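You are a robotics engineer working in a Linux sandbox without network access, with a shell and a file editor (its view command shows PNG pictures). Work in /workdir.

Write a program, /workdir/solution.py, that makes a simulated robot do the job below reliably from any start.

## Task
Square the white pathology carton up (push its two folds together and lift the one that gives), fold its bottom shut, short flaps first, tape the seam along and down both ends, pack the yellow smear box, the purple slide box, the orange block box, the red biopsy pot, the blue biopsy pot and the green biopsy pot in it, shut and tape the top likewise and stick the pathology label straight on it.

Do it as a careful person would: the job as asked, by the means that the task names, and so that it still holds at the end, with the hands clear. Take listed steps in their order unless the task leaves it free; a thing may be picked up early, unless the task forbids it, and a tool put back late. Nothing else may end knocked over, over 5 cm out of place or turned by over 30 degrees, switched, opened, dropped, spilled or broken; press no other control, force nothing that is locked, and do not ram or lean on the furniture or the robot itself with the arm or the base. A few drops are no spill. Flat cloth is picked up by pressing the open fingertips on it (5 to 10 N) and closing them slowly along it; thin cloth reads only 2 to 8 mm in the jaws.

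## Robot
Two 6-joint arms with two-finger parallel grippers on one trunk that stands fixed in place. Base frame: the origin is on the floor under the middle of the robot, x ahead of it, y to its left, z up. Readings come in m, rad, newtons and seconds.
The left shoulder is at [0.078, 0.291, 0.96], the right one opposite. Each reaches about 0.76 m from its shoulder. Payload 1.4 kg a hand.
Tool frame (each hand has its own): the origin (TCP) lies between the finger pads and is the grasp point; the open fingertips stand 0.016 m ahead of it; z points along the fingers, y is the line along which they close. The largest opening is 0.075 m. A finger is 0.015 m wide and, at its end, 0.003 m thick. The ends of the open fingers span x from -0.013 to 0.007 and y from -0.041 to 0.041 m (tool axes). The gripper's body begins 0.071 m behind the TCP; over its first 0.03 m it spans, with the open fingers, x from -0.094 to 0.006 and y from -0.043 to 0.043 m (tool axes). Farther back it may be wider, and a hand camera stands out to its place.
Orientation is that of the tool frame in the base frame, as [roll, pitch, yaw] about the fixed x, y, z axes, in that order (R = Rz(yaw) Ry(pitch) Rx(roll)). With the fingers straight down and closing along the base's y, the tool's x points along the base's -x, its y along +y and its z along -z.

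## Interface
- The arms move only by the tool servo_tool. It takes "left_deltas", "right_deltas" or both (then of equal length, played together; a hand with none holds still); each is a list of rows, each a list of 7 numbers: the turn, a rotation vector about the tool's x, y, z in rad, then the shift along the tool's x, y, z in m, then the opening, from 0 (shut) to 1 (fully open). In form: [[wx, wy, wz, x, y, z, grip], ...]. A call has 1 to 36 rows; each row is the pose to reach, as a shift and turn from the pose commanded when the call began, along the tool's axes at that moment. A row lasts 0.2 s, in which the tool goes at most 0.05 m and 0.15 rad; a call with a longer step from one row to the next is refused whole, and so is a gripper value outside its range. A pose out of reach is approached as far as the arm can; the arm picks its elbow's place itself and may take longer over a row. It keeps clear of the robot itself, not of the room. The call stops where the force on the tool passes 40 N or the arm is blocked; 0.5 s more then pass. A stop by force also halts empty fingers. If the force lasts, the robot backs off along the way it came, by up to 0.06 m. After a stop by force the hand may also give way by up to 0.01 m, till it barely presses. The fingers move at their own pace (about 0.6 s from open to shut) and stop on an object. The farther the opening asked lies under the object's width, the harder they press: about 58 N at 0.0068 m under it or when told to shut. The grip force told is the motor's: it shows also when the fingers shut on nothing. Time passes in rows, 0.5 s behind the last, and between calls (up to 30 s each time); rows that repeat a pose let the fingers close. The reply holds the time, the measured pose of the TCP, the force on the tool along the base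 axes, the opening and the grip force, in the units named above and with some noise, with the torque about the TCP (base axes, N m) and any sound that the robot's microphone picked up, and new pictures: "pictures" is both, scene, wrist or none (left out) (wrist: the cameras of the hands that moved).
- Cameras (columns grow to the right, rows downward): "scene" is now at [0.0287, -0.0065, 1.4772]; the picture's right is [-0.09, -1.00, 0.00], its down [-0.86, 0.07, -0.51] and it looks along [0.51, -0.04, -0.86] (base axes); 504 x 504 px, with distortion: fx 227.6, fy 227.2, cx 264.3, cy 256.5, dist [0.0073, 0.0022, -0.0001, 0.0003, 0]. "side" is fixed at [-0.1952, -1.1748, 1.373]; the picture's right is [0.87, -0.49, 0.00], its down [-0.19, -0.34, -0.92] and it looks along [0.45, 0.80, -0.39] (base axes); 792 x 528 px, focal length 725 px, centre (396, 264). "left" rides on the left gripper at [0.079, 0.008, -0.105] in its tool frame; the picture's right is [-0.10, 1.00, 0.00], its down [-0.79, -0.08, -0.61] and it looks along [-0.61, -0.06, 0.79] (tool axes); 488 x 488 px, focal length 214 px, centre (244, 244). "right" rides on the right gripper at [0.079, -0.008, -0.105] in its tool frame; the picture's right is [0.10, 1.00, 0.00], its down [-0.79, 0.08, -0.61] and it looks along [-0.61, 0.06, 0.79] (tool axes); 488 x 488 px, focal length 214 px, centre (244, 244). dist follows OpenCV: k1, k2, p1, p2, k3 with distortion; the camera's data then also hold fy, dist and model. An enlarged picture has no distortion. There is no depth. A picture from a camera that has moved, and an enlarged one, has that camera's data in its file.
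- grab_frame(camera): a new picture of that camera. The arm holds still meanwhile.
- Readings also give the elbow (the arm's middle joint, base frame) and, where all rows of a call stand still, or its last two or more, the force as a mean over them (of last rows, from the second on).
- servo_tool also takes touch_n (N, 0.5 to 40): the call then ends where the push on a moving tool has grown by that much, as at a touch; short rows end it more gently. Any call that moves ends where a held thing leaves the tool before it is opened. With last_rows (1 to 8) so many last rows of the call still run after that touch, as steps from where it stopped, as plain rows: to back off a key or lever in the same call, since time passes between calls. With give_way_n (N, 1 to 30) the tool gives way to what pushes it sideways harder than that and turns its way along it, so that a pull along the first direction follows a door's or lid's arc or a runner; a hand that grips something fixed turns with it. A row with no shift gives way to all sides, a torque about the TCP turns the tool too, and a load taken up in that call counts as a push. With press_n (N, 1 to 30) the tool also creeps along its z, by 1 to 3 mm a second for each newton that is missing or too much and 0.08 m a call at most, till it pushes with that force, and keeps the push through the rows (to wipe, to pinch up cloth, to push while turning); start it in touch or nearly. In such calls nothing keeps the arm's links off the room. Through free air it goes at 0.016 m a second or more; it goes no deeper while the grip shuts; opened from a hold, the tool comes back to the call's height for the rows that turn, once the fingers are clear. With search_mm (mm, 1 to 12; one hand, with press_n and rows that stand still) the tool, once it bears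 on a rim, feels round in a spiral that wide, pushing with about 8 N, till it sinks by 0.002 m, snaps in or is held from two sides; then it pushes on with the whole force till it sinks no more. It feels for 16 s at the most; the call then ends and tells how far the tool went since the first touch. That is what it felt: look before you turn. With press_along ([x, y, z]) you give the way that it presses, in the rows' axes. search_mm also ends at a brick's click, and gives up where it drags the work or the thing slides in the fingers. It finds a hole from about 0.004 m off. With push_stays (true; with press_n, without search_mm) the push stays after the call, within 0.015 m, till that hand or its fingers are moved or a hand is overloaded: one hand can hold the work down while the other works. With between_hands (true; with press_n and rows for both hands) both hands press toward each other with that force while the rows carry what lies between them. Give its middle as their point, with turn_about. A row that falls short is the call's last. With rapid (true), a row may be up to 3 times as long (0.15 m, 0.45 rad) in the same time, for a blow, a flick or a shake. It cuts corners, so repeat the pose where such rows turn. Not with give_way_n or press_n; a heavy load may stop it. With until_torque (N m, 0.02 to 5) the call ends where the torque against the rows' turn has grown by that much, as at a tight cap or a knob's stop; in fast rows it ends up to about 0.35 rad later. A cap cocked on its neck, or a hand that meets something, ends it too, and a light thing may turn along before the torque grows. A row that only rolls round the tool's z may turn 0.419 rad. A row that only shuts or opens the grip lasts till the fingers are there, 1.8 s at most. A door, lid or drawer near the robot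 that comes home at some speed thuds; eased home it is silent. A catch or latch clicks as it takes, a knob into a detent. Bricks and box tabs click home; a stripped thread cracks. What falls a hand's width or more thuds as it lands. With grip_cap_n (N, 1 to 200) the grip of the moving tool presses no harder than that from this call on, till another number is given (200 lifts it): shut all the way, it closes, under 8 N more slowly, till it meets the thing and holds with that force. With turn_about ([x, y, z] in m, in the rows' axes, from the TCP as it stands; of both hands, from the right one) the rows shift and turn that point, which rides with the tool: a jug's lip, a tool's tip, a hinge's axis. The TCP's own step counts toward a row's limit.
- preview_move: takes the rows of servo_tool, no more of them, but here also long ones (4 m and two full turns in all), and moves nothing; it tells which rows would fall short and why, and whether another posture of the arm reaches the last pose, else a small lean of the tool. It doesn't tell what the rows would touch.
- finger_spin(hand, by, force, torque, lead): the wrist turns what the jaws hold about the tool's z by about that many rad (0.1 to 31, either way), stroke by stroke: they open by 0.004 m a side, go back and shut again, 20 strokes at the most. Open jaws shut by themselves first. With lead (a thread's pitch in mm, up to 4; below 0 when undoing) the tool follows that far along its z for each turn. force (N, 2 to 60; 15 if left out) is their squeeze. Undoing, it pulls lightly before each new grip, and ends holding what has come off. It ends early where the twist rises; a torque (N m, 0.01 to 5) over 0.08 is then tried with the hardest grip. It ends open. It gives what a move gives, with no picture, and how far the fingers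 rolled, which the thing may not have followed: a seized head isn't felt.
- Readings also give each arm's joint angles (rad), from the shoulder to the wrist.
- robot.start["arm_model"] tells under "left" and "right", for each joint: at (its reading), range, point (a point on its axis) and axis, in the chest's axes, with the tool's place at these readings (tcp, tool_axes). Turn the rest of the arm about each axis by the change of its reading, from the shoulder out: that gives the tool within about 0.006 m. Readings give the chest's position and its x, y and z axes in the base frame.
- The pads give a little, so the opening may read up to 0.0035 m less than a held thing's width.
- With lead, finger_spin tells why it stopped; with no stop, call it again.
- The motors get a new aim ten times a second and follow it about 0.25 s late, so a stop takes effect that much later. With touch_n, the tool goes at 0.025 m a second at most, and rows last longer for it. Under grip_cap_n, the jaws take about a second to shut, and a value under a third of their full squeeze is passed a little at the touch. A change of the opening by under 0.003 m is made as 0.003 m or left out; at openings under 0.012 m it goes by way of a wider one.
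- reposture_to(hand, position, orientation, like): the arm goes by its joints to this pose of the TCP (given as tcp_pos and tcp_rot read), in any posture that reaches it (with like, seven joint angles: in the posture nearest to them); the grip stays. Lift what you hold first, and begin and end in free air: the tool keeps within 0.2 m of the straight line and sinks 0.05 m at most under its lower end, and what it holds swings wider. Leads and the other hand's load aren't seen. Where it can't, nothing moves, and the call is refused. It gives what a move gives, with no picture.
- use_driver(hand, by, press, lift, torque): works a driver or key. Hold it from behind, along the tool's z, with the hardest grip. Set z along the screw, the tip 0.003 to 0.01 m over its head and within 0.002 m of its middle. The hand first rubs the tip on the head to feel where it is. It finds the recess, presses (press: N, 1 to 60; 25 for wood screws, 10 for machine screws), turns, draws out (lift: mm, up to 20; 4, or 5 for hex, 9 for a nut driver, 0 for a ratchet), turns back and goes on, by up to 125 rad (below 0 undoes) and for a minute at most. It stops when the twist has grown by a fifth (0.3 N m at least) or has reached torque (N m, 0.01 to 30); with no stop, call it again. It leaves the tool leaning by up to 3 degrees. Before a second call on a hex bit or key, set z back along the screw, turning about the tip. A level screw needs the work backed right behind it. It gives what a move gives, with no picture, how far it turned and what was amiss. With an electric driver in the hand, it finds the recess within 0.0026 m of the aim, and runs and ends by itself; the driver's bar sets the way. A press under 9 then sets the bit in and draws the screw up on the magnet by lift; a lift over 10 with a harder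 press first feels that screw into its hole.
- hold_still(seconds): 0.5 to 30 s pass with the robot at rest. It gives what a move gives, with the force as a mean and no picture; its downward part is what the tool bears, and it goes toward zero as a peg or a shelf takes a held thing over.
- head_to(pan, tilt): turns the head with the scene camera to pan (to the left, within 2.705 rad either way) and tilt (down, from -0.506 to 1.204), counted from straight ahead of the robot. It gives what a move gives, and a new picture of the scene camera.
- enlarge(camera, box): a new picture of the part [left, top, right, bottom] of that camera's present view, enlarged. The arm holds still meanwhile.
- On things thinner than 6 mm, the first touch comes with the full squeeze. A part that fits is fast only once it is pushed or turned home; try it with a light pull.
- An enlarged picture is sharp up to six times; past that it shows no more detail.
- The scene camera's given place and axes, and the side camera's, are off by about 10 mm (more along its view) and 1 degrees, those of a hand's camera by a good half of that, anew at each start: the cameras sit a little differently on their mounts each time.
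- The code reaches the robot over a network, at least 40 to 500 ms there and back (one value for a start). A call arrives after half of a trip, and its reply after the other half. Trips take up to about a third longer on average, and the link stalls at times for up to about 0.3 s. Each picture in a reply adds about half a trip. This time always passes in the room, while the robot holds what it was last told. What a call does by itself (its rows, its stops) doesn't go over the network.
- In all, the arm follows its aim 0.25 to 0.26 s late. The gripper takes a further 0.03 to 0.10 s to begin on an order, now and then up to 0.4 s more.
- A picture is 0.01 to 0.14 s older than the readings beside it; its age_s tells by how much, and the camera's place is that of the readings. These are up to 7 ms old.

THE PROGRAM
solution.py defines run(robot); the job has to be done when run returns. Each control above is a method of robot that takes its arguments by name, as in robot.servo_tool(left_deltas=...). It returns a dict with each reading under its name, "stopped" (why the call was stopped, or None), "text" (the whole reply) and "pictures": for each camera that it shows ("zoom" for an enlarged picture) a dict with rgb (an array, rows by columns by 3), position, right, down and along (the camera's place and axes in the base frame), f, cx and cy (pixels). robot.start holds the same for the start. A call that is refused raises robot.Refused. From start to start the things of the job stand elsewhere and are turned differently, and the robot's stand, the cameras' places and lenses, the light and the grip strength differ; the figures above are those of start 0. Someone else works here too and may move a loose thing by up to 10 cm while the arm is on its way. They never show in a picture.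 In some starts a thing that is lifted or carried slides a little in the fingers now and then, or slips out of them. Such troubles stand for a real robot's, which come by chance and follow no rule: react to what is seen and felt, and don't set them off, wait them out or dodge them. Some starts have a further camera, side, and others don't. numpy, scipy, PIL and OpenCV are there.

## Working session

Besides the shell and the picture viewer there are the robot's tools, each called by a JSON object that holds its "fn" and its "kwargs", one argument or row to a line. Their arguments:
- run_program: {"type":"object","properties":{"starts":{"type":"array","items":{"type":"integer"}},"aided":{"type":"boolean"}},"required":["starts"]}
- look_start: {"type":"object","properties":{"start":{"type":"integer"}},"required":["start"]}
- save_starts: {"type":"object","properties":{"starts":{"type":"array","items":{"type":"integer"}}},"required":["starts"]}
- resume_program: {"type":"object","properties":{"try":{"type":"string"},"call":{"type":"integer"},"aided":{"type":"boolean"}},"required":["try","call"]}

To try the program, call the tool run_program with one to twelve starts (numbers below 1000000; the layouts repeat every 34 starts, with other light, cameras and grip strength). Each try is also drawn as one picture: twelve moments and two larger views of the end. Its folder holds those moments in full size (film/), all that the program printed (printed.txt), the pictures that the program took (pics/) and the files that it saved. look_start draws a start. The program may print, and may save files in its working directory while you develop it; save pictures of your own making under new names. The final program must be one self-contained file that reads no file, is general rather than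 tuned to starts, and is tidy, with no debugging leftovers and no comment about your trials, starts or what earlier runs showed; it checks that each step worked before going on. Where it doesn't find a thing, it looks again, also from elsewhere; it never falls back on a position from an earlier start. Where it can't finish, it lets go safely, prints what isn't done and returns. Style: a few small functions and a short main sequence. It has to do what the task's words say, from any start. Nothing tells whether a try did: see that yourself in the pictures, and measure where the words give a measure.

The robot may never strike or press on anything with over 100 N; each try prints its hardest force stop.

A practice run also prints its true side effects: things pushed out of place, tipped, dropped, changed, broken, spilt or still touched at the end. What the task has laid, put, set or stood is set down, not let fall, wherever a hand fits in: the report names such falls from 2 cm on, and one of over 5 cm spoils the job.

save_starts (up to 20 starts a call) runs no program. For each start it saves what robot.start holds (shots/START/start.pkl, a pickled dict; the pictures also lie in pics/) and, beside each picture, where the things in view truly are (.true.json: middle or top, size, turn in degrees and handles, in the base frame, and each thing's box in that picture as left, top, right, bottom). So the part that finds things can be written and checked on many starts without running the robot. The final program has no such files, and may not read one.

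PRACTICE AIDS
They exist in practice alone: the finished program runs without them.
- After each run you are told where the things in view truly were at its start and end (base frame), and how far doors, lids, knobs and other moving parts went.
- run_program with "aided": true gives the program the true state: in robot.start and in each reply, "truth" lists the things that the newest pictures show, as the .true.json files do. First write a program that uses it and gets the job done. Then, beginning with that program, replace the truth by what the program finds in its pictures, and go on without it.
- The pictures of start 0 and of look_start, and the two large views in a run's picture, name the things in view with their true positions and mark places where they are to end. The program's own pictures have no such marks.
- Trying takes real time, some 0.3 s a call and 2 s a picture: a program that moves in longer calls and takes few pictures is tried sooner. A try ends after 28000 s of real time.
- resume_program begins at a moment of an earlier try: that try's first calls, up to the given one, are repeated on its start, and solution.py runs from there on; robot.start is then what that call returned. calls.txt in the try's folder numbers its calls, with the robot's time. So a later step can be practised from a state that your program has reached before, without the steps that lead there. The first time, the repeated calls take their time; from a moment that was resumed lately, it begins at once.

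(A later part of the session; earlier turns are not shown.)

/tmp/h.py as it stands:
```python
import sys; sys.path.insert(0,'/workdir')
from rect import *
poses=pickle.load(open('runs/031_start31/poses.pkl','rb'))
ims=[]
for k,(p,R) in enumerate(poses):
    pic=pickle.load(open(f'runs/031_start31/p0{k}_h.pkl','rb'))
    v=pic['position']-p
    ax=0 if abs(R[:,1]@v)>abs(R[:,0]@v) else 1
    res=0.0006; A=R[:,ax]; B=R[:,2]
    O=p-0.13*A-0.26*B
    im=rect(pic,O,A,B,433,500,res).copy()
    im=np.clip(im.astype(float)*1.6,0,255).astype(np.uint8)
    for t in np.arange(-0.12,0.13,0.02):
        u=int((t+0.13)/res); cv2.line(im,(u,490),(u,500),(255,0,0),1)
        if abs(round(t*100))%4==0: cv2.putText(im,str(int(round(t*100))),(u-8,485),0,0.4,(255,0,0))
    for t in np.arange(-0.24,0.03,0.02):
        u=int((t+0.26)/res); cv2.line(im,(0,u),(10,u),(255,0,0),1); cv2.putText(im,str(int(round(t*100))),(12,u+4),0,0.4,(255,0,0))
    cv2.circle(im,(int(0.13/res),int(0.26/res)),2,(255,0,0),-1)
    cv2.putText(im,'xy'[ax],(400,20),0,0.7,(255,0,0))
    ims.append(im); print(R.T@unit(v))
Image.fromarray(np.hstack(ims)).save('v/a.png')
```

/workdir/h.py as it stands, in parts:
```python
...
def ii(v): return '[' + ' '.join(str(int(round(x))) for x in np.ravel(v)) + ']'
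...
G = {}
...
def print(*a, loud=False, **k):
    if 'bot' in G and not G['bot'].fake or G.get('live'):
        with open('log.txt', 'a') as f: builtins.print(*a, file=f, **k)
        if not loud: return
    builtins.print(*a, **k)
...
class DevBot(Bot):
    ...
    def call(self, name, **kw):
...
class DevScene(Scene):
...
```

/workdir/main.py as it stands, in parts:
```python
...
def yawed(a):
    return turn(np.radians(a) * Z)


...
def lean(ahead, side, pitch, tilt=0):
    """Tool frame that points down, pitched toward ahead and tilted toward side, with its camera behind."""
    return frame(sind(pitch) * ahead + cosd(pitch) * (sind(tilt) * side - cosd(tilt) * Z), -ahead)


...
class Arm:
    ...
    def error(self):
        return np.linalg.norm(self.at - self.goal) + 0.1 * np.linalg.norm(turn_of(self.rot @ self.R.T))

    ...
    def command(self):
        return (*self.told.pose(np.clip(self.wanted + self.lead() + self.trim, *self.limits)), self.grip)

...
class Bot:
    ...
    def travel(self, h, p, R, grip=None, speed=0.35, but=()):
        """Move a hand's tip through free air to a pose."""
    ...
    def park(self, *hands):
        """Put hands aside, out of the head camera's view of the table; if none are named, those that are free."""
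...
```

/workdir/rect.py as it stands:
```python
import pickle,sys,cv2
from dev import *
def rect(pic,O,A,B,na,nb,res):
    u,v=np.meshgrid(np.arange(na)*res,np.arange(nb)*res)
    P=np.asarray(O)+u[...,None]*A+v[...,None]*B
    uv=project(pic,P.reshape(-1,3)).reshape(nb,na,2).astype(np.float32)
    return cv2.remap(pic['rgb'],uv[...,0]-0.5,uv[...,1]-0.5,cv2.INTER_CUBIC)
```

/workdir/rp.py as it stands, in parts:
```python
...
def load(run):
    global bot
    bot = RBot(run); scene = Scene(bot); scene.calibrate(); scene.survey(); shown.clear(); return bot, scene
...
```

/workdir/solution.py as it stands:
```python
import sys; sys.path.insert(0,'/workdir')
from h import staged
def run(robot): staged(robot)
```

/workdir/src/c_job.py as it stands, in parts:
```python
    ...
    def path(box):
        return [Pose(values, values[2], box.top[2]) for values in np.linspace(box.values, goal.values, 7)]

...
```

```bash
cd /workdir && cat > e7.py <<'E'
import sys; sys.path.insert(0,'/workdir')
from h import *
import h
def run(robot):
    bot = DevBot(robot); scene = DevScene(bot); G.update(bot=bot, scene=scene)
    P = builtins.print
    def show(tag):
        P(tag, *[hh[0] + ii((a.at - a.goal) * 1000) + ii((a.q - a.wanted) * 1000) + f'{a.error()*1000:.0f}' for hh, a in bot.arm.items() if hh == 'right'], round(bot.last['time'], 1))
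    a = bot.arm['right']
    def tour(tag):
        for p, yaw, pitch in (([0.45, -0.2, 0.95], 20, 20), ([0.3, -0.4, 0.93], -20, 0), ([0.45, -0.5, 1.0], 0, 50)):
            bot.travel('right', np.array(p), lean(*yawed(yaw).T[:2], pitch)); show(tag)
    bot.park(); show('park'); tour('base')
    robot.servo_tool(right_deltas=[[0.04, -0.03, 0.03, 0.01, 0.0, -0.01, 1]])
    tour('bad')
    p, R, _ = a.command()
    r = bot.call('reposture_to', hand='right', position=p.tolist(), orientation=Rotation.from_matrix(R).as_euler('xyz').tolist(), like=np.insert(a.q, 2, 0).tolist())
    a.sent = p, R
    P(r['text'][:300], r['stopped']); show('rep')
    tour('after')
    p, R, _ = a.command()
    r = bot.call('reposture_to', hand='right', position=p.tolist(), orientation=Rotation.from_matrix(R).as_euler('xyz').tolist(), like=np.insert(a.q, 2, 0).tolist())
    P([l for l in r['text'].split('\n') if not l.startswith(('left', 'right_'))], r['stopped']); show('null')
    tour('after2')
E
cp e7.py solution.py; sed -n 1,250p src/c_job.py
```

```text
# ---------------------------------------------------------------- the carton

TIP = np.array([-0.0035, 0, 0.016])
FOLDING, CLOSING = Pose((0.425, 0), 20, 0), Pose((0.488, -0.025), 62, 0)
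TAPING, LABELLING = Pose((0.486, -0.04), 57, 0), Pose((0.49, 0), 10, 0)


def approach(bot, find, poses, close_up=lambda: None, known=None):
    """Bring hands to the poses (p, R, grip) that belong to a thing, and look again from there until it stays where it is."""
    thing, before = known or find(), None
    for _ in range(5):
        for h, pose in poses(thing).items():
            bot.travel(h, *pose[:3])
        if before is not None and thing.off(before) < 0.025:
            bot.settle(*poses(thing), tries=3)
            return thing
        before, thing = thing, close_up() or find()
    raise Trouble('a thing does not stay in its place')


def put_down(bot, h, p, R, grip):
    """Set what a hand holds down, with the tool at this pose, and let go of it."""
    arm = bot.arm[h]
    arm.tip = np.zeros(3)
    bot.travel(h, p + 0.035 * Z, R, speed=0.15)
    bot.settle(h)
    bot.go(h, p + 0.003 * Z, speed=0.05)
    arm.drop()
    bot.move({h: [(p,), (p, R)]}, rest=0)
    bot.release(h, grip)
    bot.go(h, p + 0.06 * Z)


def withdraw(bot):
    """Lift what is held, stop pressing, let go, put the held things back (but for the label) and bring the hands aside."""
    for h, arm in sorted(bot.arm.items(), key=lambda item: -item[1].weight):
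        arm.restart()
        if not arm.holds(arm.span):
            arm.drop()
        if not len(arm.cargo):
            bot.release(h, arm.grip or min(1, arm.width / 0.075 + 0.25))
        for step in [0.035 * Z] * 4 if arm.weight else [0.004 * Z - 0.02 * arm.R[:, 2]] * 3:
            with contextlib.suppress(NoWay):
                bot.go(h, arm.goal + step, speed=0.08, rest=0)
    bot.park()
    for h, arm in bot.arm.items():
        if arm.weight:
            put_down(bot, h, *arm.source, min(1, (arm.span + 0.025) / 0.075))
    bot.park()


def slide_flat(bot, scene):
    """Press on the flat carton with both hands and slide it to where they can get at its folds."""
    needs = np.vstack([patch(0.1, 0.16), grid([-0.03, 0.015], [0.198, -0.208], [0])])
    goal = scene.spot(Pose((0.42, 0), 5, TABLE), needs, 30, 16)

    def pressing(flat, share=0, z=None, force=0):
        swing, z = np.clip(goal.angle - flat.angle, -45, 45), z or 0.05 + 0.15 * sind(scene.gape)
        start, line = (Pose(flat.top + t * (goal.top - flat.top), swing * (t - 0.5), TABLE) for t in (0, share))
        pitches = {s: np.interp(start.at(0, 0.1 * s, 0)[0], [0.3, 0.38, 0.52, 0.62], [3, 25, 25, 40]) for _, s in ENDS}
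        return {h: (line.at(0, 0.1 * s, z), lean(line.U, -s * line.V, pitches[s], 20), 0, -force * Z) for h, s in ENDS}

    for _ in range(5):
        flat = scene.find_flat()
        if scene.gape > 20 or flat.off(goal) < 0.035 and np.diff(scene.lack(np.array([goal.values, flat.values]), needs)) < 0.006:
            return
        bot.use(TIP)
        flat = approach(bot, scene.find_flat, pressing, known=flat)
        beyond = 1 + 0.005 / flat.off(goal)
        bot.both([pressing(flat, 0, 0.009), pressing(flat, 0, 0.009, 6)], speed=0.04)
        bot.both([pressing(flat, share, 0.009, 6) for share in (0.3, 0.7, beyond)], speed=0.05)
        bot.both([pressing(flat, beyond, 0.009), pressing(flat, beyond)], speed=0.08)
        scene.expect_box(Pose(goal.top, flat.angle + np.clip(goal.angle - flat.angle, -45, 45), TABLE))


def swung(flat, a):
    """How far the right fold has moved when the carton is a degrees open."""
    return 0.15 * ((1 - cosd(a)) * flat.V + sind(a) * Z)


def diagonal(a):
    return np.hypot(0.22 + 0.15 * cosd(a), 0.15 * sind(a))


def touch_folds(bot, scene, height):
    """Set the left fingertips on the table against one fold, and a right fingertip against the other, so high over the table."""
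    left, right = bot.arm['left'], bot.arm['right']

    def at_folds(flat, z=0.05):
        frames = {tilt: turn(np.radians(tilt) * flat.U) @ lean(flat.U, flat.V, 20) for tilt in (-38, -32, -26, 16)}
        tilt = max((-38, -32, -26), key=lambda tilt: bot.leeway('left', [(flat.at(0, 0.197, 0.003), frames[tilt])], 0, ['carton']) - tilt / 2500)
        return {'left': (flat.at(0, 0.197, z + 0.003), frames[tilt], 0), 'right': (flat.at(0, -0.198, z) + swung(flat, scene.gape), frames[16], 1)}

    left.tip, right.tip = np.array([0.002, -0.003, 0.016]), np.array([0.002, -0.0375, 0.016])
    flat = approach(bot, scene.find_flat, at_folds)
    bot.both([at_folds(flat, 0.02)])
    bot.settle()
    bot.move({h: [pose, (None, None, None, -3 * Z)] for h, pose in at_folds(flat, 0).items()}, speed=0.03)
    pl, pr = np.r_[left.goal[:2], left.at[2]], np.r_[right.goal[:2], right.at[2] + height]
    for inward in (0.001, 0.005, 0.01, 0.015, 0.021):
        bot.go('right', pr + inward * flat.V, push=NO_PUSH, speed=0.02)
        for _ in range(2):
            if abs(right.at[2] - pr[2]) > 0.001:
                bot.settle('right', within=0, tries=1)
    bot.go('left', pl - 0.004 * flat.V, speed=0.015)
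    bot.move({'left': [(None, None, None, -4 * flat.V - 2 * Z)], 'right': [(None, None, None, 4 * flat.V)]}, speed=0.03)
    dev('say', 'touch', np.linalg.norm(right.at - left.at), right.at[2] - pr[2], left.at[2], pr[2], np.degrees(np.arcsin(left.R[:, 2] @ flat.V)), flat.values, scene.gape)
    return flat


def lift_fold(bot, flat, gape, most):
    """Push the two folds together and lift the right one, with less force as the carton gives. Tells where that fold lay."""
    left, right = bot.arm['left'], bot.arm['right']
    start, excess = right.at - swung(flat, gape), np.linalg.norm(right.at - left.at) - diagonal(gape)
    most = min(most, 0.15 / right.softness(flat.V))
    steps = [(gape + min(0.7 * force, 11), force) for force in np.linspace(8, most, 6)] + [(a, most) for a in (16, 22, 29, 37, 46, 55) if a > gape + 12]

    def gives(a, force):
        p = start + swung(flat, a) - 0.012 * Z * np.clip(a / 45 - 0.2, 0, 1)
        push = force * unit(np.r_[right.at[:2], p[2]] - left.at)
        bot.move({'left': [(None, None, None, push * [1, 1, 0] - 3 * Z)], 'right': [(p, None, None, -push)]}, speed=0.04)
        slip = diagonal(a) + excess - np.linalg.norm(right.at - left.at) - 0.0007 * (force - 4)
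        dev('gape', a, force, slip, right.at - start)
        return -0.02 < slip < 0.018

    if abs(excess) < 0.016 and all(gives(a, min(force, 5.6 / sind(a))) for a, force in steps):
        return start
    bot.move({'left': [(None, None, None, -2 * flat.V - 2 * Z)], 'right': [(None, None, None, 2 * flat.V)]})
    bot.move({'left': [(left.at, None, None, NO_PUSH)], 'right': [(start + swung(flat, gape + 4), None, None, flat.V)]}, speed=0.06)
    bot.move({'left': [(left.goal + 0.01 * flat.V,)], 'right': [(right.goal - 0.02 * flat.V, None, None, NO_PUSH)]}, speed=0.06)
    raise Trouble('the carton does not open')


def square_up(bot, scene):
    """Open the carton and fold it past square, as it springs back."""
    def fold(a, along, down):
        return start + swung(flat, a) - 0.012 * Z, None, None, along * flat.V - down * Z

    slide_flat(bot, scene)
    height, force = ((0.0075, 22), (0.006, 26), (0.009, 26))[bot.tries % 3]
    flat = touch_folds(bot, scene, height)
    scene.pried = True
    start = lift_fold(bot, flat, scene.gape, force)
    angles = [a for a in range(60, 96, 5) if a > scene.gape + 10]
    bot.move({'left': [(None, None, None, -2 * flat.V - 3 * Z)], 'right': [fold(a, max(2, 10 - a / 10), (a - 47) / 6) for a in angles]}, speed=0.06)
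    bot.go('right', *fold(98, 0.5, 10))
    dev('square')
    bot.move({'left': [(None, None, None, NO_PUSH), (bot.arm['left'].goal + 0.03 * flat.V + 0.04 * Z,)]})
    scene.expect_box(flat.moved(0, 0.075).raised(LYING))
    try:
        bot.park('left')
        bot.move({'right': [fold(a, 0, 10) for a in range(100, 121, 5)]}, speed=0.06)
        bot.move({'right': [fold(a, 0, 8) for a in range(125, 141, 5)]}, speed=0.06, rest=30)
        dev('overfolded')
        bot.move({'right': [fold(a, 0, 2) for a in range(140, 84, -5)]}, speed=0.08)
        bot.move({'right': [(fold(a, 0, 0)[0] + way, None, None, NO_PUSH) for a, way in ((85, 0.005 * Z), (75, 0.012 * Z), (85, 0.05 * (Z - flat.V)))]}, speed=0.05)
        bot.park()
        dev('left')
        scene.find_box()
        if abs(scene.skew) > 12:
            raise Trouble('the carton springs back')
    except Trouble:
        scene.gape = 70
        scene.expect_box(flat)
        raise


def overturn(bot, scene, move, goal):
    """Make a move that is to leave the carton at the goal with its open end showing, and see which way up it is then."""
    before = scene.box, scene.flaps
    try:
        move()
        scene.expect_box(goal)
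        bot.park()
    except Trouble as trouble:
        dev('retry', trouble)
        with contextlib.suppress(Trouble):
            withdraw(bot)
    if not scene.shows_box(goal, np.zeros(4)):
        scene.shows_box(*before)
        raise Trouble('the carton has not turned over')


def stand_up(bot, scene, rim):
    """Pinch the upper flap at the lying carton's near end, and stand the carton with that end up."""
    box = scene.spot(FOLDING.raised(rim), swing=15)

    def way(tube, side, pitch, skew, steep):
        def across(U, pitch):
            return frame(sind(pitch) * U - cosd(pitch) * Z, side * np.cross(Z, U))

        def tilted(share, up):
            tall, a = rim - TABLE + 0.068, share * (36 + 8 * steep if rim == UPTURNED else 20)
            p = box.at(0.153 * cosd(a) - tall * sind(a) - 0.0765, 0, TABLE - rim + tall * cosd(a) + 0.153 * sind(a) + up)
            return p, across(box.U, np.interp(share, [0, 1], [40, 38] if steep else [25, 30]))

        R = across(tube.U, pitch)
        p = tube.at(-0.0505, 0, 0) - 0.056 * R[:, 2]
        low, inward = p - 0.044 * cosd(pitch) * Z, 0.4 * side * max(-side * p[1], 0) * np.array([0, 1, 0])
        poses = [(low - 0.04 * tube.U, R), (low, R), (p, R), (p + 0.11 * Z + inward, R), tilted(1, 0.025), tilted(1, -0.005)]
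        return [(p, R @ turn([0, np.radians(skew), 0])) for p, R in poses + [tilted(share, -0.005) for share in (0.7, 0.45, 0.2, 0)]]

    def carry():
        scene.find_box()
        holds = [(h, side, pitch, skew, steep) for pitch in (55, 62, 68, 50) for steep in (0, 1) for skew in (0, 20, -20) for h, side in ENDS[::-1]]
        merits = [min(0.008, bot.leeway(h, way(scene.box, *hold), 1, ['carton'])) - k / 5000 for k, (h, *hold) in enumerate(holds)]
        h, *hold = holds[np.argmax(merits)]
        dev('stand', h, hold, max(merits))
        if max(merits) < -0.5:
            raise NoWay('the carton is out of reach')
        arm = bot.arm[h]
        poses = way(approach(bot, scene.find_box, lambda tube: {h: (*way(tube, *hold)[0], 1)}, known=scene.box), *hold)
        bot.move({h: poses[1:3]}, speed=0.06)
        bot.go(h, grip=0, rest=7, grip_cap_n=20)
        bot.move({h: poses[3:5]}, speed=0.12)
        dev('carried')
        bot.move({h: poses[5:6]}, speed=0.04)
        bot.release(h, 0.4)
        bot.move({h: poses[6:]}, speed=0.06)
        bot.go(h, arm.goal - 0.06 * arm.R[:, 2], grip=0.6)

    bot.use(np.zeros(3))
    overturn(bot, scene, carry, box)


def on_flap(hinge, inward, R, a, force, grip=0, radius=0.057):
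    """The fingertip's waypoint for pressing a flap to a degrees from upright."""
    along, out = sind(a) * inward + cosd(a) * Z, sind(a) * Z - cosd(a) * inward
    gap = 0.002 + 0.0095 * abs(R[:, 0] @ out) + 0.003 * abs(R[:, 1] @ out)
    return hinge + radius * along + gap * out, R, grip, -force * out


def plough(bot, scene, h, side):
    """Push a short flap in, with the other hand behind the carton."""
    other = HANDS[h == 'left']

    def ready(box):
        n = -side * box.V
        R = lean(-n, box.U, 53, 15) if other == 'left' else lean(-n, box.U, np.interp(box.top[2], [UPRIGHT, UPTURNED], [22, 35]), 20) @ yawed(180)
        return {other: (box.at(0, -0.149 * side, -0.04), R, 1),
                h: (box.at(0.012, 0.1865 * side, 0.035), lean(n, box.U, 2.5 * side - 7.5, 25), 0)}

    bot.use(TIP)
    box = approach(bot, scene.find_box, ready)
    U, n, R = box.U, -side * box.V, bot.arm[h].R
    hinge, stop = box.at(0.012, 0.1115 * side, 0), box.at(0, -0.119 * side, -0.04)
    bot.go(other, stop, speed=0.1)
    bot.settle()
```

{"fn": "run_program", "kwargs": {
  "starts": [0],
  "aided": true
}}

```text
start 0: the program ran to its end; ended at 42 s after 21 calls; force stops 0; side effects: none; picture: runs/119_start0/film.png
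truly, at the start (base frame, m): yellow smear box middle [0.5, 0.395, 0.755], turned -170.0 degrees; white pathology carton inside top [0.472, 0.003, 0.818], turned -83.0 degrees; purple slide box middle [0.525, 0.227, 0.759], turned -169.0 degrees; orange block box middle [0.513, 0.311, 0.761], turned -175.0 degrees; red biopsy pot middle [0.431, 0.213, 0.765], turned -172.0 degrees; blue biopsy pot middle [0.419, 0.297, 0.765], turned -172.0 degrees; green biopsy pot middle [0.406, 0.381, 0.765], turned -172.0 degrees; pathology label middle [0.476, -0.505, 0.815], turned -110.0 degrees; white pathology carton front bottom flap middle [0.428, -0.002, 0.742], turned to 0.0 degrees (shut 90.0, open 0.0); white pathology carton left bottom flap middle [0.428, 0.033, 0.748], turned to 0.0 degrees (shut 90.0, open 0.0); white pathology carton back bottom flap middle [0.445, -0.151, 0.751], turned to 0.0 degrees (shut 90.0, open 0.0); white pathology carton right bottom flap middle [0.453, -0.185, 0.744], turned to -0.0 degrees (shut 90.0, open 0.0); white pathology carton left wall middle [0.512, 0.043, 0.748], turned to 2.0 degrees (shut 90.0, open 0.0); specimen tray middle [0.473, 0.305, 0.746], turned -172.0 degrees; white pathology carton back wall middle [0.533, -0.141, 0.751], turned to 178.0 degrees (shut 90.0, open 0.0); white pathology carton right wall middle [0.537, -0.176, 0.744], turned to 2.0 degrees (shut 90.0, open 0.0)
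truly, at the end (base frame, m): yellow smear box middle [0.5, 0.395, 0.755], turned -170.0 degrees; white pathology carton inside top [0.472, 0.003, 0.818], turned -83.0 degrees; purple slide box middle [0.525, 0.227, 0.759], turned -169.0 degrees; orange block box middle [0.513, 0.311, 0.761], turned -175.0 degrees; red biopsy pot middle [0.431, 0.213, 0.765], turned -172.0 degrees; blue biopsy pot middle [0.419, 0.297, 0.765], turned -172.0 degrees; green biopsy pot middle [0.406, 0.381, 0.765], turned -172.0 degrees; pathology label middle [0.476, -0.505, 0.815], turned -110.0 degrees; label feeder middle [0.5, -0.514, 0.777], turned -110.0 degrees; red tape gun middle [0.541, -0.325, 0.769], turned 6.0 degrees; pink patient top middle [0.757, -0.553, 0.784], its own corners (two of the hem, then the upper outer ends) [[0.766, -0.647, 0.744], [0.738, -0.543, 0.742], [0.886, -0.634, 0.752], [0.698, -0.622, 0.741]], the middle of its top edge [0.79, -0.443, 0.744], 12% lying open; white pathology carton right bottom flap middle [0.453, -0.185, 0.744], turned to -0.0 degrees (shut 90.0, open 0.0); white pathology carton right wall middle [0.537, -0.176, 0.744], turned to 2.0 degrees (shut 90.0, open 0.0); white pathology carton back bottom flap middle [0.445, -0.151, 0.751], turned to 0.0 degrees (shut 90.0, open 0.0); specimen tray middle [0.473, 0.305, 0.746], turned -172.0 degrees; white pathology carton back wall middle [0.533, -0.141, 0.751], turned to 178.0 degrees (shut 90.0, open 0.0)
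truly, parts that move: white pathology carton front bottom flap turns from 90 (shut) to 0 (open) degrees: 0 at the start, 0 to 0 on the way, 0 at the end; white pathology carton left bottom flap turns from 90 (shut) to 0 (open) degrees: 0 at the start, 0 to 0 on the way, 0 at the end; white pathology carton back bottom flap turns from 90 (shut) to 0 (open) degrees: 0 at the start, 0 to 0 on the way, 0 at the end; white pathology carton right bottom flap turns from 90 (shut) to 0 (open) degrees: -0 at the start, -0 to -0 on the way, -0 at the end; white pathology carton left wall turns from 90 (shut) to 0 (open) degrees: 2 at the start, 2 to 2 on the way, 2 at the end; white pathology carton back wall turns from 90 (shut) to 0 (open) degrees: 178 at the start, 178 to 178 on the way, 178 at the end; white pathology carton right wall turns from 90 (shut) to 0 (open) degrees: 2 at the start, 2 to 2 on the way, 2 at the end; white pathology carton left top flap turns from 90 (shut) to 0 (open) degrees: 0 at the start, 0 to 0 on the way, 0 at the end
park r[-1 -1 -1][-3 6 -3 3 -1 2]2 6.5
base r[-1 2 1][5 -4 0 1 -2 0]3 9.5
base r[0 -1 0][0 1 -1 2 4 0]1 11.7
base r[1 0 1][3 -3 3 -7 5 3]2 13.8
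bad r[2 2 -2][9 -20 43 -57 24 47]9 17.1
bad r[-7 5 -6][-1 -54 82 -59 1 47]16 19.3
bad r[-11 -2 5][-15 -75 95 -81 15 41]19 23.8
time: 24.8
left_tcp_pos: [0.2515, 0.573, 1.0023]
left_tcp_rot: [-3.14, 0.272, -2.183]
left_force: [-2.7, -5.6, -2.4]
left_ft_torque: [-0.04, 0.13, 0.09]
left_gripper_width: 0.075
left_grip_force: 0.0
left_joint angles: [-0.96, 0.152, 0.0, 1.56, 1.155, 1.569, -0.002]
left_elbow: [0.094, 0.3489, 1.221 None
rep r[7 -9 32][-10 -50 -3 -68 -1 3]46 24.8
after r[0 2 1][3 4 -8 6 -3 -3]3 29.5
after r[0 -2 0][-4 4 -4 2 4 -1]2 31.7
after r[1 -1 1][2 3 -7 3 7 0]2 33.9
['time: 34.8', 'chest position: [0.0001, -0.0001, 0.96]', 'chest axes: [[1.0, 0.0, 0.0], [0.0, 1.0, 0.0], [0.0, 0.0, 1.0]]', 'head pan, tilt: [-0.087, 1.038]'] None
null r[3 -2 3][2 3 -9 -4 3 -2]5 34.8
after2 r[-2 2 -1][7 -10 18 -14 2 2]4 37.2
after2 r[0 -1 -1][-2 6 -3 2 4 2]2 39.3
after2 r[0 0 -1][2 -2 5 -3 7 3]2 41.5
```

```bash
cd /workdir && cat > e7.py <<'E'
import sys; sys.path.insert(0,'/workdir')
from h import *
import h
def run(robot):
    bot = DevBot(robot); scene = DevScene(bot); G.update(bot=bot, scene=scene)
    P = builtins.print
    def show(tag):
        P(tag, *[ii((a.at - a.goal) * 1000) + ii((a.q - a.wanted) * 1000) for hh, a in bot.arm.items() if hh == 'right'], round(bot.last['time'], 1), end=' | ')
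    a = bot.arm['right']; rng = np.random.default_rng(1)
    bot.park()
    for k in range(9):
        p, yaw, pitch = (([0.45, -0.2, 0.95], 20, 20), ([0.3, -0.4, 0.93], -20, 0), ([0.45, -0.5, 1.0], 0, 50))[k % 3]
        robot.servo_tool(right_deltas=[[*rng.normal(0, 0.03, 3), *rng.normal(0, 0.007, 3), 1]])
        bot.travel('right', np.array(p), lean(*yawed(yaw).T[:2], pitch)); show('bad')
        p, R, _ = a.command()
        r = bot.call('reposture_to', hand='right', position=p.tolist(), orientation=Rotation.from_matrix(R).as_euler('xyz').tolist(), like=np.insert(a.q, 2, 0).tolist())
        a.sent = p, R; show('rep'); bot.call('hold_still', seconds=1); show('still'); P()
E
cp e7.py solution.py; sed -n 250,490p src/c_job.py
```

```text
    bot.settle()
    way = [(hinge - 0.045 * n + 0.033 * Z,), (hinge - 0.015 * n + 0.033 * Z, R, 0, 2.5 * n - 3 * Z), (hinge + 0.02 * n + 0.033 * Z,)]
    way += [on_flap(hinge, n, R, 60, 4.5)] + [on_flap(hinge, n, lean(n, U, 0, 20), a, 4.5) for a in (75, 90)]
    bot.move({h: way, other: [(stop, None, 1, -f * n) for f in (0, 2, 2, 1.5, 0.5, 0)]}, speed=0.04)
    dev('ploughed')
    bot.move({h: [on_flap(hinge, n, lean(n, U, 0, 20), a, 0) for a in (70, 50)] + [(hinge + 0.11 * Z - 0.03 * n, lean(n, U, 20, 30))],
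              other: [(stop,), (stop,), (stop + 0.04 * n + 0.03 * Z,)]}, speed=0.1)
    scene.expect_flap(LEFT if side > 0 else RIGHT, 45)


def fold_short_flaps(bot, scene):
    """Plough each short flap in, then fold both far past square, as they spring back."""
    def pressed(box, a, force, up=0):
        pitch = np.interp(a, [110, 135, 160], [38, 32, 19])
        return {h: on_flap(box.at(0.012, 0.1115 * s, up), -s * box.V, lean(-s * box.V, box.U, pitch, 17), a, force, radius=0.06) for h, s in ENDS}

    shift_box(bot, scene, FOLDING, 0.05, 15)
    for (h, side), flap in zip(ENDS[::-1], (RIGHT, LEFT)):
        if scene.flaps[flap] < 25:
            plough(bot, scene, h, side)
    bot.use(TIP)
    box = approach(bot, scene.find_box, lambda box: pressed(box, 30, 0, 0.03))
    bot.both([pressed(box, 45, 0), pressed(box, 70, 4)] + [pressed(box, a, a / 24) for a in (90, 105, 120, 135)], speed=0.05, rest=2)
    dev('overfolded')
    bot.both([pressed(box, a, 0) for a in (110, 90, 75)] + [pressed(box, 75, 0, 0.085)], speed=0.1)
    for flap in (LEFT, RIGHT):
        scene.expect_flap(flap, 85)
    bot.park()
    scene.find_box(LEFT, RIGHT)
    if min(scene.flaps[[LEFT, RIGHT]]) < 65:
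        raise Trouble('the short flaps do not stay down')


def pinched(box, side, a, back=0, down=0):
    """The left hand's waypoint for holding a long flap by its left end, folded to a degrees."""
    along = cosd(a) * Z - side * sind(a) * box.U
    R = turn(np.radians(10) * (a / 84) ** 3 * box.U) @ frame(-cosd(20) * box.V - sind(20) * along, -along)
    return box.at(0.0765 * side, 0.086, 0) + 0.045 * along - back * R[:, 2], R, None, -down * Z


def pinch(bot, scene, h, pose):
    """Close a hand's fingertips on a flap; pose gives the waypoint for a carton and a distance back along the fingers."""
    bot.arm[h].tip = TIP
    box = approach(bot, scene.find_box, lambda box: {h: (*pose(box, 0.06)[:2], 0.5)})
    bot.move({h: [pose(box, 0)]}, speed=0.08)
    bot.go(h, grip=0, rest=6, grip_cap_n=30)
    return box


def let_go(bot, h):
    arm = bot.arm[h]
    bot.release(h, 0.4)
    bot.go(h, arm.goal - 0.06 * arm.R[:, 2])


def shift_box(bot, scene, place, within=0.025, swing=0, avoid=()):
    """Slide the carton to a place: by a long flap, in as many pinches as the hands need, or between the hands once it is taped."""
    def held(box, end, side, pitch, back=0):
        a = max(scene.flaps[FAR if side > 0 else NEAR], 0)
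        along, out = cosd(a) * Z - side * sind(a) * box.U, end * box.V
        R = frame(-cosd(pitch) * out - sind(pitch) * along, sind(pitch) * out - cosd(pitch) * along)
        return box.at(0.0765 * side, (0.045 if pitch > 30 else 0.086) * end, 0) + 0.048 * along - back * R[:, 2], R

    def path(box):
        return [Pose(values, values[2], box.top[2]) for values in np.linspace(box.values, goal.values, 7)]

    def merit(h, *hold):
        poses = [held(scene.box, *hold, 0.06)] + [held(box, *hold) for box in path(scene.box)]
        count = next((k for k, pose in enumerate(poses) if bot.leeway(h, [pose], 0.5, ['carton']) < 0.002), len(poses))
        return count - 1 if count < len(poses) or bot.arm[h].reaches(held(goal, *hold, 0.06)) else count - 1.5

    goal = scene.spot(place.raised(scene.box.top[2]), swing=swing, avoid=avoid)
    for _ in range(5):
        if scene.find_box(FAR, NEAR).off(goal) < within:
            return
        if scene.taped:
            slide_clasped(bot, scene, goal)
            continue
        bot.park()
        bot.use(TIP)
        pitches = (20, 10, 28) if min(scene.flaps[[FAR, NEAR]]) > 25 else (48, 33, 65, 85)
        ways = [(h, end, side * end, pitch) for pitch in pitches for side in (1, -1) for h, end in ENDS]
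        count, _, (h, *hold) = max((merit(*way), -k, way) for k, way in enumerate(ways))
        dev('way', count, h, hold)
        if count < 2:
            break
        stops = path(pinch(bot, scene, h, lambda box, back: held(box, *hold, back)))[1:int(count)]
        bot.move({h: [held(box, *hold) for box in stops]}, speed=0.06, spin=0.35)
        scene.expect_box(stops[-1], 0, scene.flaps)
        let_go(bot, h)
    raise Trouble('the carton cannot be slid to its place')


def press_short_flaps(bot, box):
    """Press both short flaps down with the open right fingers, which go in beyond the middle to miss the near flap's edge."""
    arm, box = bot.arm['right'], box.moved(0, (0, 0.005, -0.005)[bot.tries % 3])
    arm.tip = TIP
    bot.travel('right', box.at(-0.012, 0, 0.1), lean(box.U, box.V, 36), 1)
    bot.go('right', box.at(0.02, 0, 0.035))
    bot.settle('right')
    bot.move({'right': [(box.at(0.02, 0, -0.018),), (box.at(-0.012, 0, -0.018),)]}, speed=0.05)
    dev('peek', 'pressed', box.top, 0.4)
    if arm.at[2] > box.top[2] + 0.004:
        raise Trouble('the short flaps do not go down')


def fold_long_flap(bot, scene, side):
    """Fold a long flap with a pinch; for the first, the right fingers keep the short flaps out of its way."""
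    flap = FAR if side > 0 else NEAR
    start, first = max(scene.flaps[flap], 0), max(scene.flaps[[FAR, NEAR]]) < 20
    bot.park('right')
    box = pinch(bot, scene, 'left', lambda box, back: pinched(box, side, start, back))
    if first:
        press_short_flaps(bot, box)
    with contextlib.suppress(Stopped):
        bot.move({'left': [pinched(box, side, a, 0, 4) for a in np.linspace(start, 45, 4)[1:]]}, speed=0.05, spin=0.4)
    if first:
        bot.move({'right': [(box.at(-0.015, 0, 0.1),), (box.at(-0.06, -0.06, 0.13),)]})
    with contextlib.suppress(Stopped):
        bot.move({'left': [pinched(box, side, a, 0, 6) for a in (60, 72, 84)]}, spin=0.4, rest=40)
    dev('84')
    bot.move({'left': [pinched(box, side, a) for a in (65, 45)]}, spin=0.4)
    let_go(bot, 'left')
    scene.expect_flap(flap, 43)


def fold_long_flaps(bot, scene):
    shift_box(bot, scene, CLOSING, 0.025 + 0.02 * (max(scene.flaps[[FAR, NEAR]]) > 25))
    for side, flap in ((1, FAR), (-1, NEAR)):
        if scene.flaps[flap] < 35:
            fold_long_flap(bot, scene, side)
    bot.park()
    scene.find_box(FAR, NEAR)
    if min(scene.flaps[[FAR, NEAR]]) < 35:
        raise Trouble('the long flaps do not stay down')


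def hold_shut(bot, scene):
    """Press both long flaps shut with the open left fingers, one on each."""
    arm = bot.arm['left']

    def over(box, z, grip=1, force=0, share=1):
        middle = 0.038 * (sind(scene.flaps[NEAR]) - sind(scene.flaps[FAR]))
        return box.at(share * middle, 0.06, z), lean(-box.V, box.U, 38), grip, -force * Z

    arm.tip = TIP
    for _ in range(3):
        box = approach(bot, lambda: scene.find_box(FAR, NEAR), lambda box: {'left': over(box, 0.08)})
        bot.move({'left': [over(box, 0.066)]}, speed=0.04)
        bot.settle('left', within=0.001)
        bot.move({'left': [over(box, 0.04), over(box, 0.025, 0.9, 6, 0.5), over(box, 0.01, 0.7, 18, 0)]}, speed=0.04, rest=3)
        scene.expect_box(box, 0, SHUT)
        dev('held')
        box = scene.find_box(FAR, NEAR)
        if min(scene.flaps[[FAR, NEAR]]) > 75:
            return box
        bot.move({'left': [(None, None, None, NO_PUSH), (arm.goal + 0.1 * Z,)]}, speed=0.06)
        scene.expect_box(box, 0, [43, 88] * 2)
    raise Trouble('the long flaps do not shut')


def clasped(p, angle, share=0, gap=0, force=5):
    """Waypoints for a finger pad of each hand on the carton's two ends; share is how far the hands have turned for carrying it."""
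    U, V, _ = yawed(angle).T
    pitches, tilt = 15 + (1 - share) * np.array([25, 42]), 28 + 4 * share
    return {h: (p + s * (0.113 + gap) * V, frame(cosd(tilt) * (sind(a) * U - cosd(a) * Z) - s * sind(tilt) * V, -cosd(a) * U - sind(a) * Z),
                1, -s * force * V) for (h, s), a in zip(ENDS, pitches)}


def clasp_place(bot, box):
    """The middle between the hands on the shut carton; it lies farther from the edge when they have slipped off before."""
    return box.moved(0.004 * min(bot.tries, 2) - 0.057, 0, -0.015)


def clasp(bot, scene):
    """Take the shut carton between the hands by the near top corners of its ends. Gives the middle between them."""
    bot.park()
    for h, s in ENDS:
        bot.arm[h].tip = np.array([-0.003, s * 0.0375, 0.016])
    box = approach(bot, scene.find_box, lambda box: clasped(box.at(-0.075, 0, -0.002), box.angle, 0, 0.018))
    grip = clasp_place(bot, box)
    bot.both([clasped(grip.top, box.angle, 0, 0.012, 0)], speed=0.06)
    bot.settle()
    carry_clasped(bot, [clasped(grip.top, box.angle, 0, -0.003, 0), clasped(grip.top, box.angle)], 0.03)
    dev('squeezed')
    return grip


def carry_clasped(bot, steps, speed=0.05):
    bot.both(steps, speed=speed)
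    dev('say', 'clasp', np.linalg.norm(bot.arm['left'].at - bot.arm['right'].at))
    if np.linalg.norm(bot.arm['left'].at - bot.arm['right'].at) < 0.2:
        raise Trouble('the carton is not between the hands')


def unclasp(bot, p, angle, share):
    bot.both([clasped(p + up * Z, angle, share * part, gap, 0) for up, part, gap in ((0, 1, 0), (0, 1, 0.02), (0.05, 0.5, 0.03))], speed=0.08)


def tip_over(bot, scene):
    """Lift the carton by its near side, and let it down on its far side."""
    tube = scene.spot(Pose((0.4865, 0), 8, LYING), patch(0.15, 0.113))
    edge, width = tube.moved(-0.1265, 0).raised(TABLE), 0.0765 + (tube.top - clasp_place(bot, tube).top) @ tube.U

    def corner(a):
        return edge.at(0.162 * sind(a) - width * cosd(a), 0, 0.162 * cosd(a) + width * sind(a))

    def carry():
        grip = clasp(bot, scene)
        lift = [clasped(np.r_[(grip.top + (corner(54) - grip.top) * t)[:2], corner(min(54 * t, 40))[2] + 0.012],
                        grip.angle + (edge.angle - grip.angle) * t, t) for t in np.linspace(0, 1, 7)[1:]]
        carry_clasped(bot, lift[:2])
        carry_clasped(bot, lift[2:])
        dev('hanging')
        bot.both([clasped(corner(a), edge.angle, 1) for a in range(54, 91, 9)], speed=0.05)
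        dev('tipped')
        unclasp(bot, corner(90), edge.angle, 1)

    overturn(bot, scene, carry, tube)
    scene.taped = False


def slide_clasped(bot, scene, box):
    grip, goal = clasp(bot, scene), clasp_place(bot, box)
    carry_clasped(bot, [clasped(np.r_[values[:2], goal.top[2]], values[2]) for values in np.linspace(grip.values, goal.values, 6)[1:]])
    dev('turned')
    scene.expect_box(box, 0, SHUT)
    unclasp(bot, goal.top, goal.angle, 0)
    bot.park()


def turn_box(bot, scene):
    """Slide the shut carton round to where the right hand can lay the label along it, clear of the tape gun's own place."""
    shift_box(bot, scene, LABELLING, 0.035, avoid=gun_blocks(scene.home).values())
```

{"fn": "run_program", "kwargs": {
  "starts": [0],
  "aided": true
}}

```text
start 0: the program ran to its end; ended at 65 s after 41 calls; force stops 0; side effects: none; picture: runs/120_start0/film.png
truly, at the start (base frame, m): yellow smear box middle [0.5, 0.395, 0.755], turned -170.0 degrees; white pathology carton inside top [0.472, 0.003, 0.818], turned -83.0 degrees; purple slide box middle [0.525, 0.227, 0.759], turned -169.0 degrees; orange block box middle [0.513, 0.311, 0.761], turned -175.0 degrees; red biopsy pot middle [0.431, 0.213, 0.765], turned -172.0 degrees; blue biopsy pot middle [0.419, 0.297, 0.765], turned -172.0 degrees; green biopsy pot middle [0.406, 0.381, 0.765], turned -172.0 degrees; pathology label middle [0.476, -0.505, 0.815], turned -110.0 degrees; white pathology carton front bottom flap middle [0.428, -0.002, 0.742], turned to 0.0 degrees (shut 90.0, open 0.0); white pathology carton left bottom flap middle [0.428, 0.033, 0.748], turned to 0.0 degrees (shut 90.0, open 0.0); white pathology carton back bottom flap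 middle [0.445, -0.151, 0.751], turned to 0.0 degrees (shut 90.0, open 0.0); white pathology carton right bottom flap middle [0.453, -0.185, 0.744], turned to -0.0 degrees (shut 90.0, open 0.0); white pathology carton left wall middle [0.512, 0.043, 0.748], turned to 2.0 degrees (shut 90.0, open 0.0); specimen tray middle [0.473, 0.305, 0.746], turned -172.0 degrees; white pathology carton back wall middle [0.533, -0.141, 0.751], turned to 178.0 degrees (shut 90.0, open 0.0); white pathology carton right wall middle [0.537, -0.176, 0.744], turned to 2.0 degrees (shut 90.0, open 0.0)
truly, at the end (base frame, m): yellow smear box middle [0.5, 0.395, 0.755], turned -170.0 degrees; white pathology carton inside top [0.472, 0.003, 0.818], turned -83.0 degrees; purple slide box middle [0.525, 0.227, 0.759], turned -169.0 degrees; orange block box middle [0.513, 0.311, 0.761], turned -175.0 degrees; red biopsy pot middle [0.431, 0.213, 0.765], turned -172.0 degrees; blue biopsy pot middle [0.419, 0.297, 0.765], turned -172.0 degrees; green biopsy pot middle [0.406, 0.381, 0.765], turned -172.0 degrees; pathology label middle [0.476, -0.505, 0.815], turned -110.0 degrees; label feeder middle [0.5, -0.514, 0.777], turned -110.0 degrees; red tape gun middle [0.541, -0.325, 0.769], turned 6.0 degrees; pink patient top middle [0.757, -0.553, 0.784], its own corners (two of the hem, then the upper outer ends) [[0.766, -0.647, 0.744], [0.738, -0.543, 0.742], [0.886, -0.634, 0.752], [0.698, -0.622, 0.741]], the middle of its top edge [0.79, -0.443, 0.744], 12% lying open; white pathology carton right bottom flap middle [0.453, -0.185, 0.744], turned to -0.0 degrees (shut 90.0, open 0.0); specimen tray middle [0.473, 0.305, 0.746], turned -172.0 degrees; white pathology carton right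 wall middle [0.537, -0.176, 0.744], turned to 2.0 degrees (shut 90.0, open 0.0); white pathology carton back bottom flap middle [0.445, -0.151, 0.751], turned to 0.0 degrees (shut 90.0, open 0.0)
truly, parts that move: white pathology carton front bottom flap turns from 90 (shut) to 0 (open) degrees: 0 at the start, 0 to 0 on the way, 0 at the end; white pathology carton left bottom flap turns from 90 (shut) to 0 (open) degrees: 0 at the start, 0 to 0 on the way, 0 at the end; white pathology carton back bottom flap turns from 90 (shut) to 0 (open) degrees: 0 at the start, 0 to 0 on the way, 0 at the end; white pathology carton right bottom flap turns from 90 (shut) to 0 (open) degrees: -0 at the start, -0 to -0 on the way, -0 at the end; white pathology carton left wall turns from 90 (shut) to 0 (open) degrees: 2 at the start, 2 to 2 on the way, 2 at the end; white pathology carton back wall turns from 90 (shut) to 0 (open) degrees: 178 at the start, 178 to 178 on the way, 178 at the end; white pathology carton right wall turns from 90 (shut) to 0 (open) degrees: 2 at the start, 2 to 2 on the way, 2 at the end; white pathology carton left top flap turns from 90 (shut) to 0 (open) degrees: 0 at the start, 0 to 0 on the way, 0 at the end
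bad [13 -3 4][-26 62 -103 57 -29 -9] 10.5 | rep [6 5 -11][-1 57 -38 9 -26 -10] 11.6 | still [8 6 -10][-1 56 -39 1 -27 -11] 13.3 | 
bad [-2 1 -3][3 17 -1 10 4 7] 17.6 | rep [-2 1 0][2 3 -2 9 4 8] 18.6 | still [-2 1 0][2 3 -1 9 4 7] 20.4 | 
bad [-4 3 2][-10 -17 17 1 -29 2] 23.5 | rep [1 2 9][-7 -16 -2 -4 -31 -1] 24.5 | still [1 2 10][-6 -16 -4 -3 -30 -1] 26.4 | 
bad [1 13 1][22 6 -9 -7 -17 0] 29.7 | rep [1 6 1][13 4 -7 -3 0 2] 30.7 | still [1 5 1][13 7 -12 2 3 4] 32.5 | 
bad [9 -1 -24][-34 64 26 -79 -85 -52] 35.7 | rep [-5 1 -4][-11 -6 24 -8 -11 -9] 36.7 | still [-7 0 -3][-10 -7 24 0 1 -1] 38.5 | 
bad [-12 18 4][46 -102 103 -36 62 -24] 41.7 | rep [3 -3 23][3 -50 7 -37 9 -24] 42.8 | still [3 -2 23][2 -47 6 -37 -1 -24] 44.6 | 
bad [-6 -6 5][-15 -74 87 -62 -17 -29] 50.3 | rep [2 -1 -1][-5 2 0 -7 -2 -5] 51.3 | still [0 -2 0][-5 1 -3 4 -3 -3] 53.1 | 
bad [-2 0 -2][-12 -23 30 -28 -17 -12] 56.4 | rep [-6 1 -1][-7 -22 28 -6 -2 -1] 57.4 | still [-8 1 0][-7 -24 29 0 1 1] 59.1 | 
bad [8 3 3][34 23 -47 29 51 15] 62.4 | rep [7 -5 14][3 6 -47 8 7 0] 63.4 | still [8 -4 16][3 2 -44 1 1 -4] 65.2 |
```

```bash
cd /workdir && for n in 161 181 199 217; do sed -n "$((n-1)),${n}p" runs/118_start53/calls.txt | tr '\n' ' '; echo; done; python - <<'E'
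import pickle,sys
sys.path.insert(0,'/workdir')
import h
J=pickle.load(open('/workdir/runs/118_start53/joints.pkl','rb'))
for j in J:
    if j['n'] in (161,181,199,217): print(j['n'], j['h'], len(j['rows']), ((j['rows']-j['q'])*1000).round()[[-4,-1]])
E
```

```text
160 256.7 s servo_tool 161 259.1 s servo_tool 
180 292.9 s servo_tool 181 295.9 s servo_tool 
198 322.5 s servo_tool 199 325.4 s servo_tool 
216 351.2 s servo_tool 217 354.2 s servo_tool 
161 left 10 [[ -4.  38.  17. -31.  33.   6.]
 [ -4.  51.  25.  30.  59. -32.]]
161 right 10 [[ 3. 37. 19. 11. 29. 10.]
 [ 3. 50. 27. 35. 52.  4.]]
181 left 10 [[  9.  46.  25.  83.  38. -44.]
 [  9.  61.  35. 110.  61. -50.]]
181 right 10 [[  8.  58.  31.  68.  50. -30.]
 [  8.  74.  41. 111.  53. -36.]]
199 left 10 [[  8.  47.  30.  75.  45. -38.]
 [  8.  63.  40. 105.  66. -44.]]
199 right 10 [[  3.  59.  34.  60.  57. -30.]
 [  3.  77.  45. 101.  65. -36.]]
217 left 10 [[  6.  43.  18.  89.  49. -53.]
 [  6.  59.  28. 120.  70. -58.]]
217 right 10 [[  1.  54.  33.  60.  52. -37.]
 [  1.  72.  43. 102.  60. -43.]]
```

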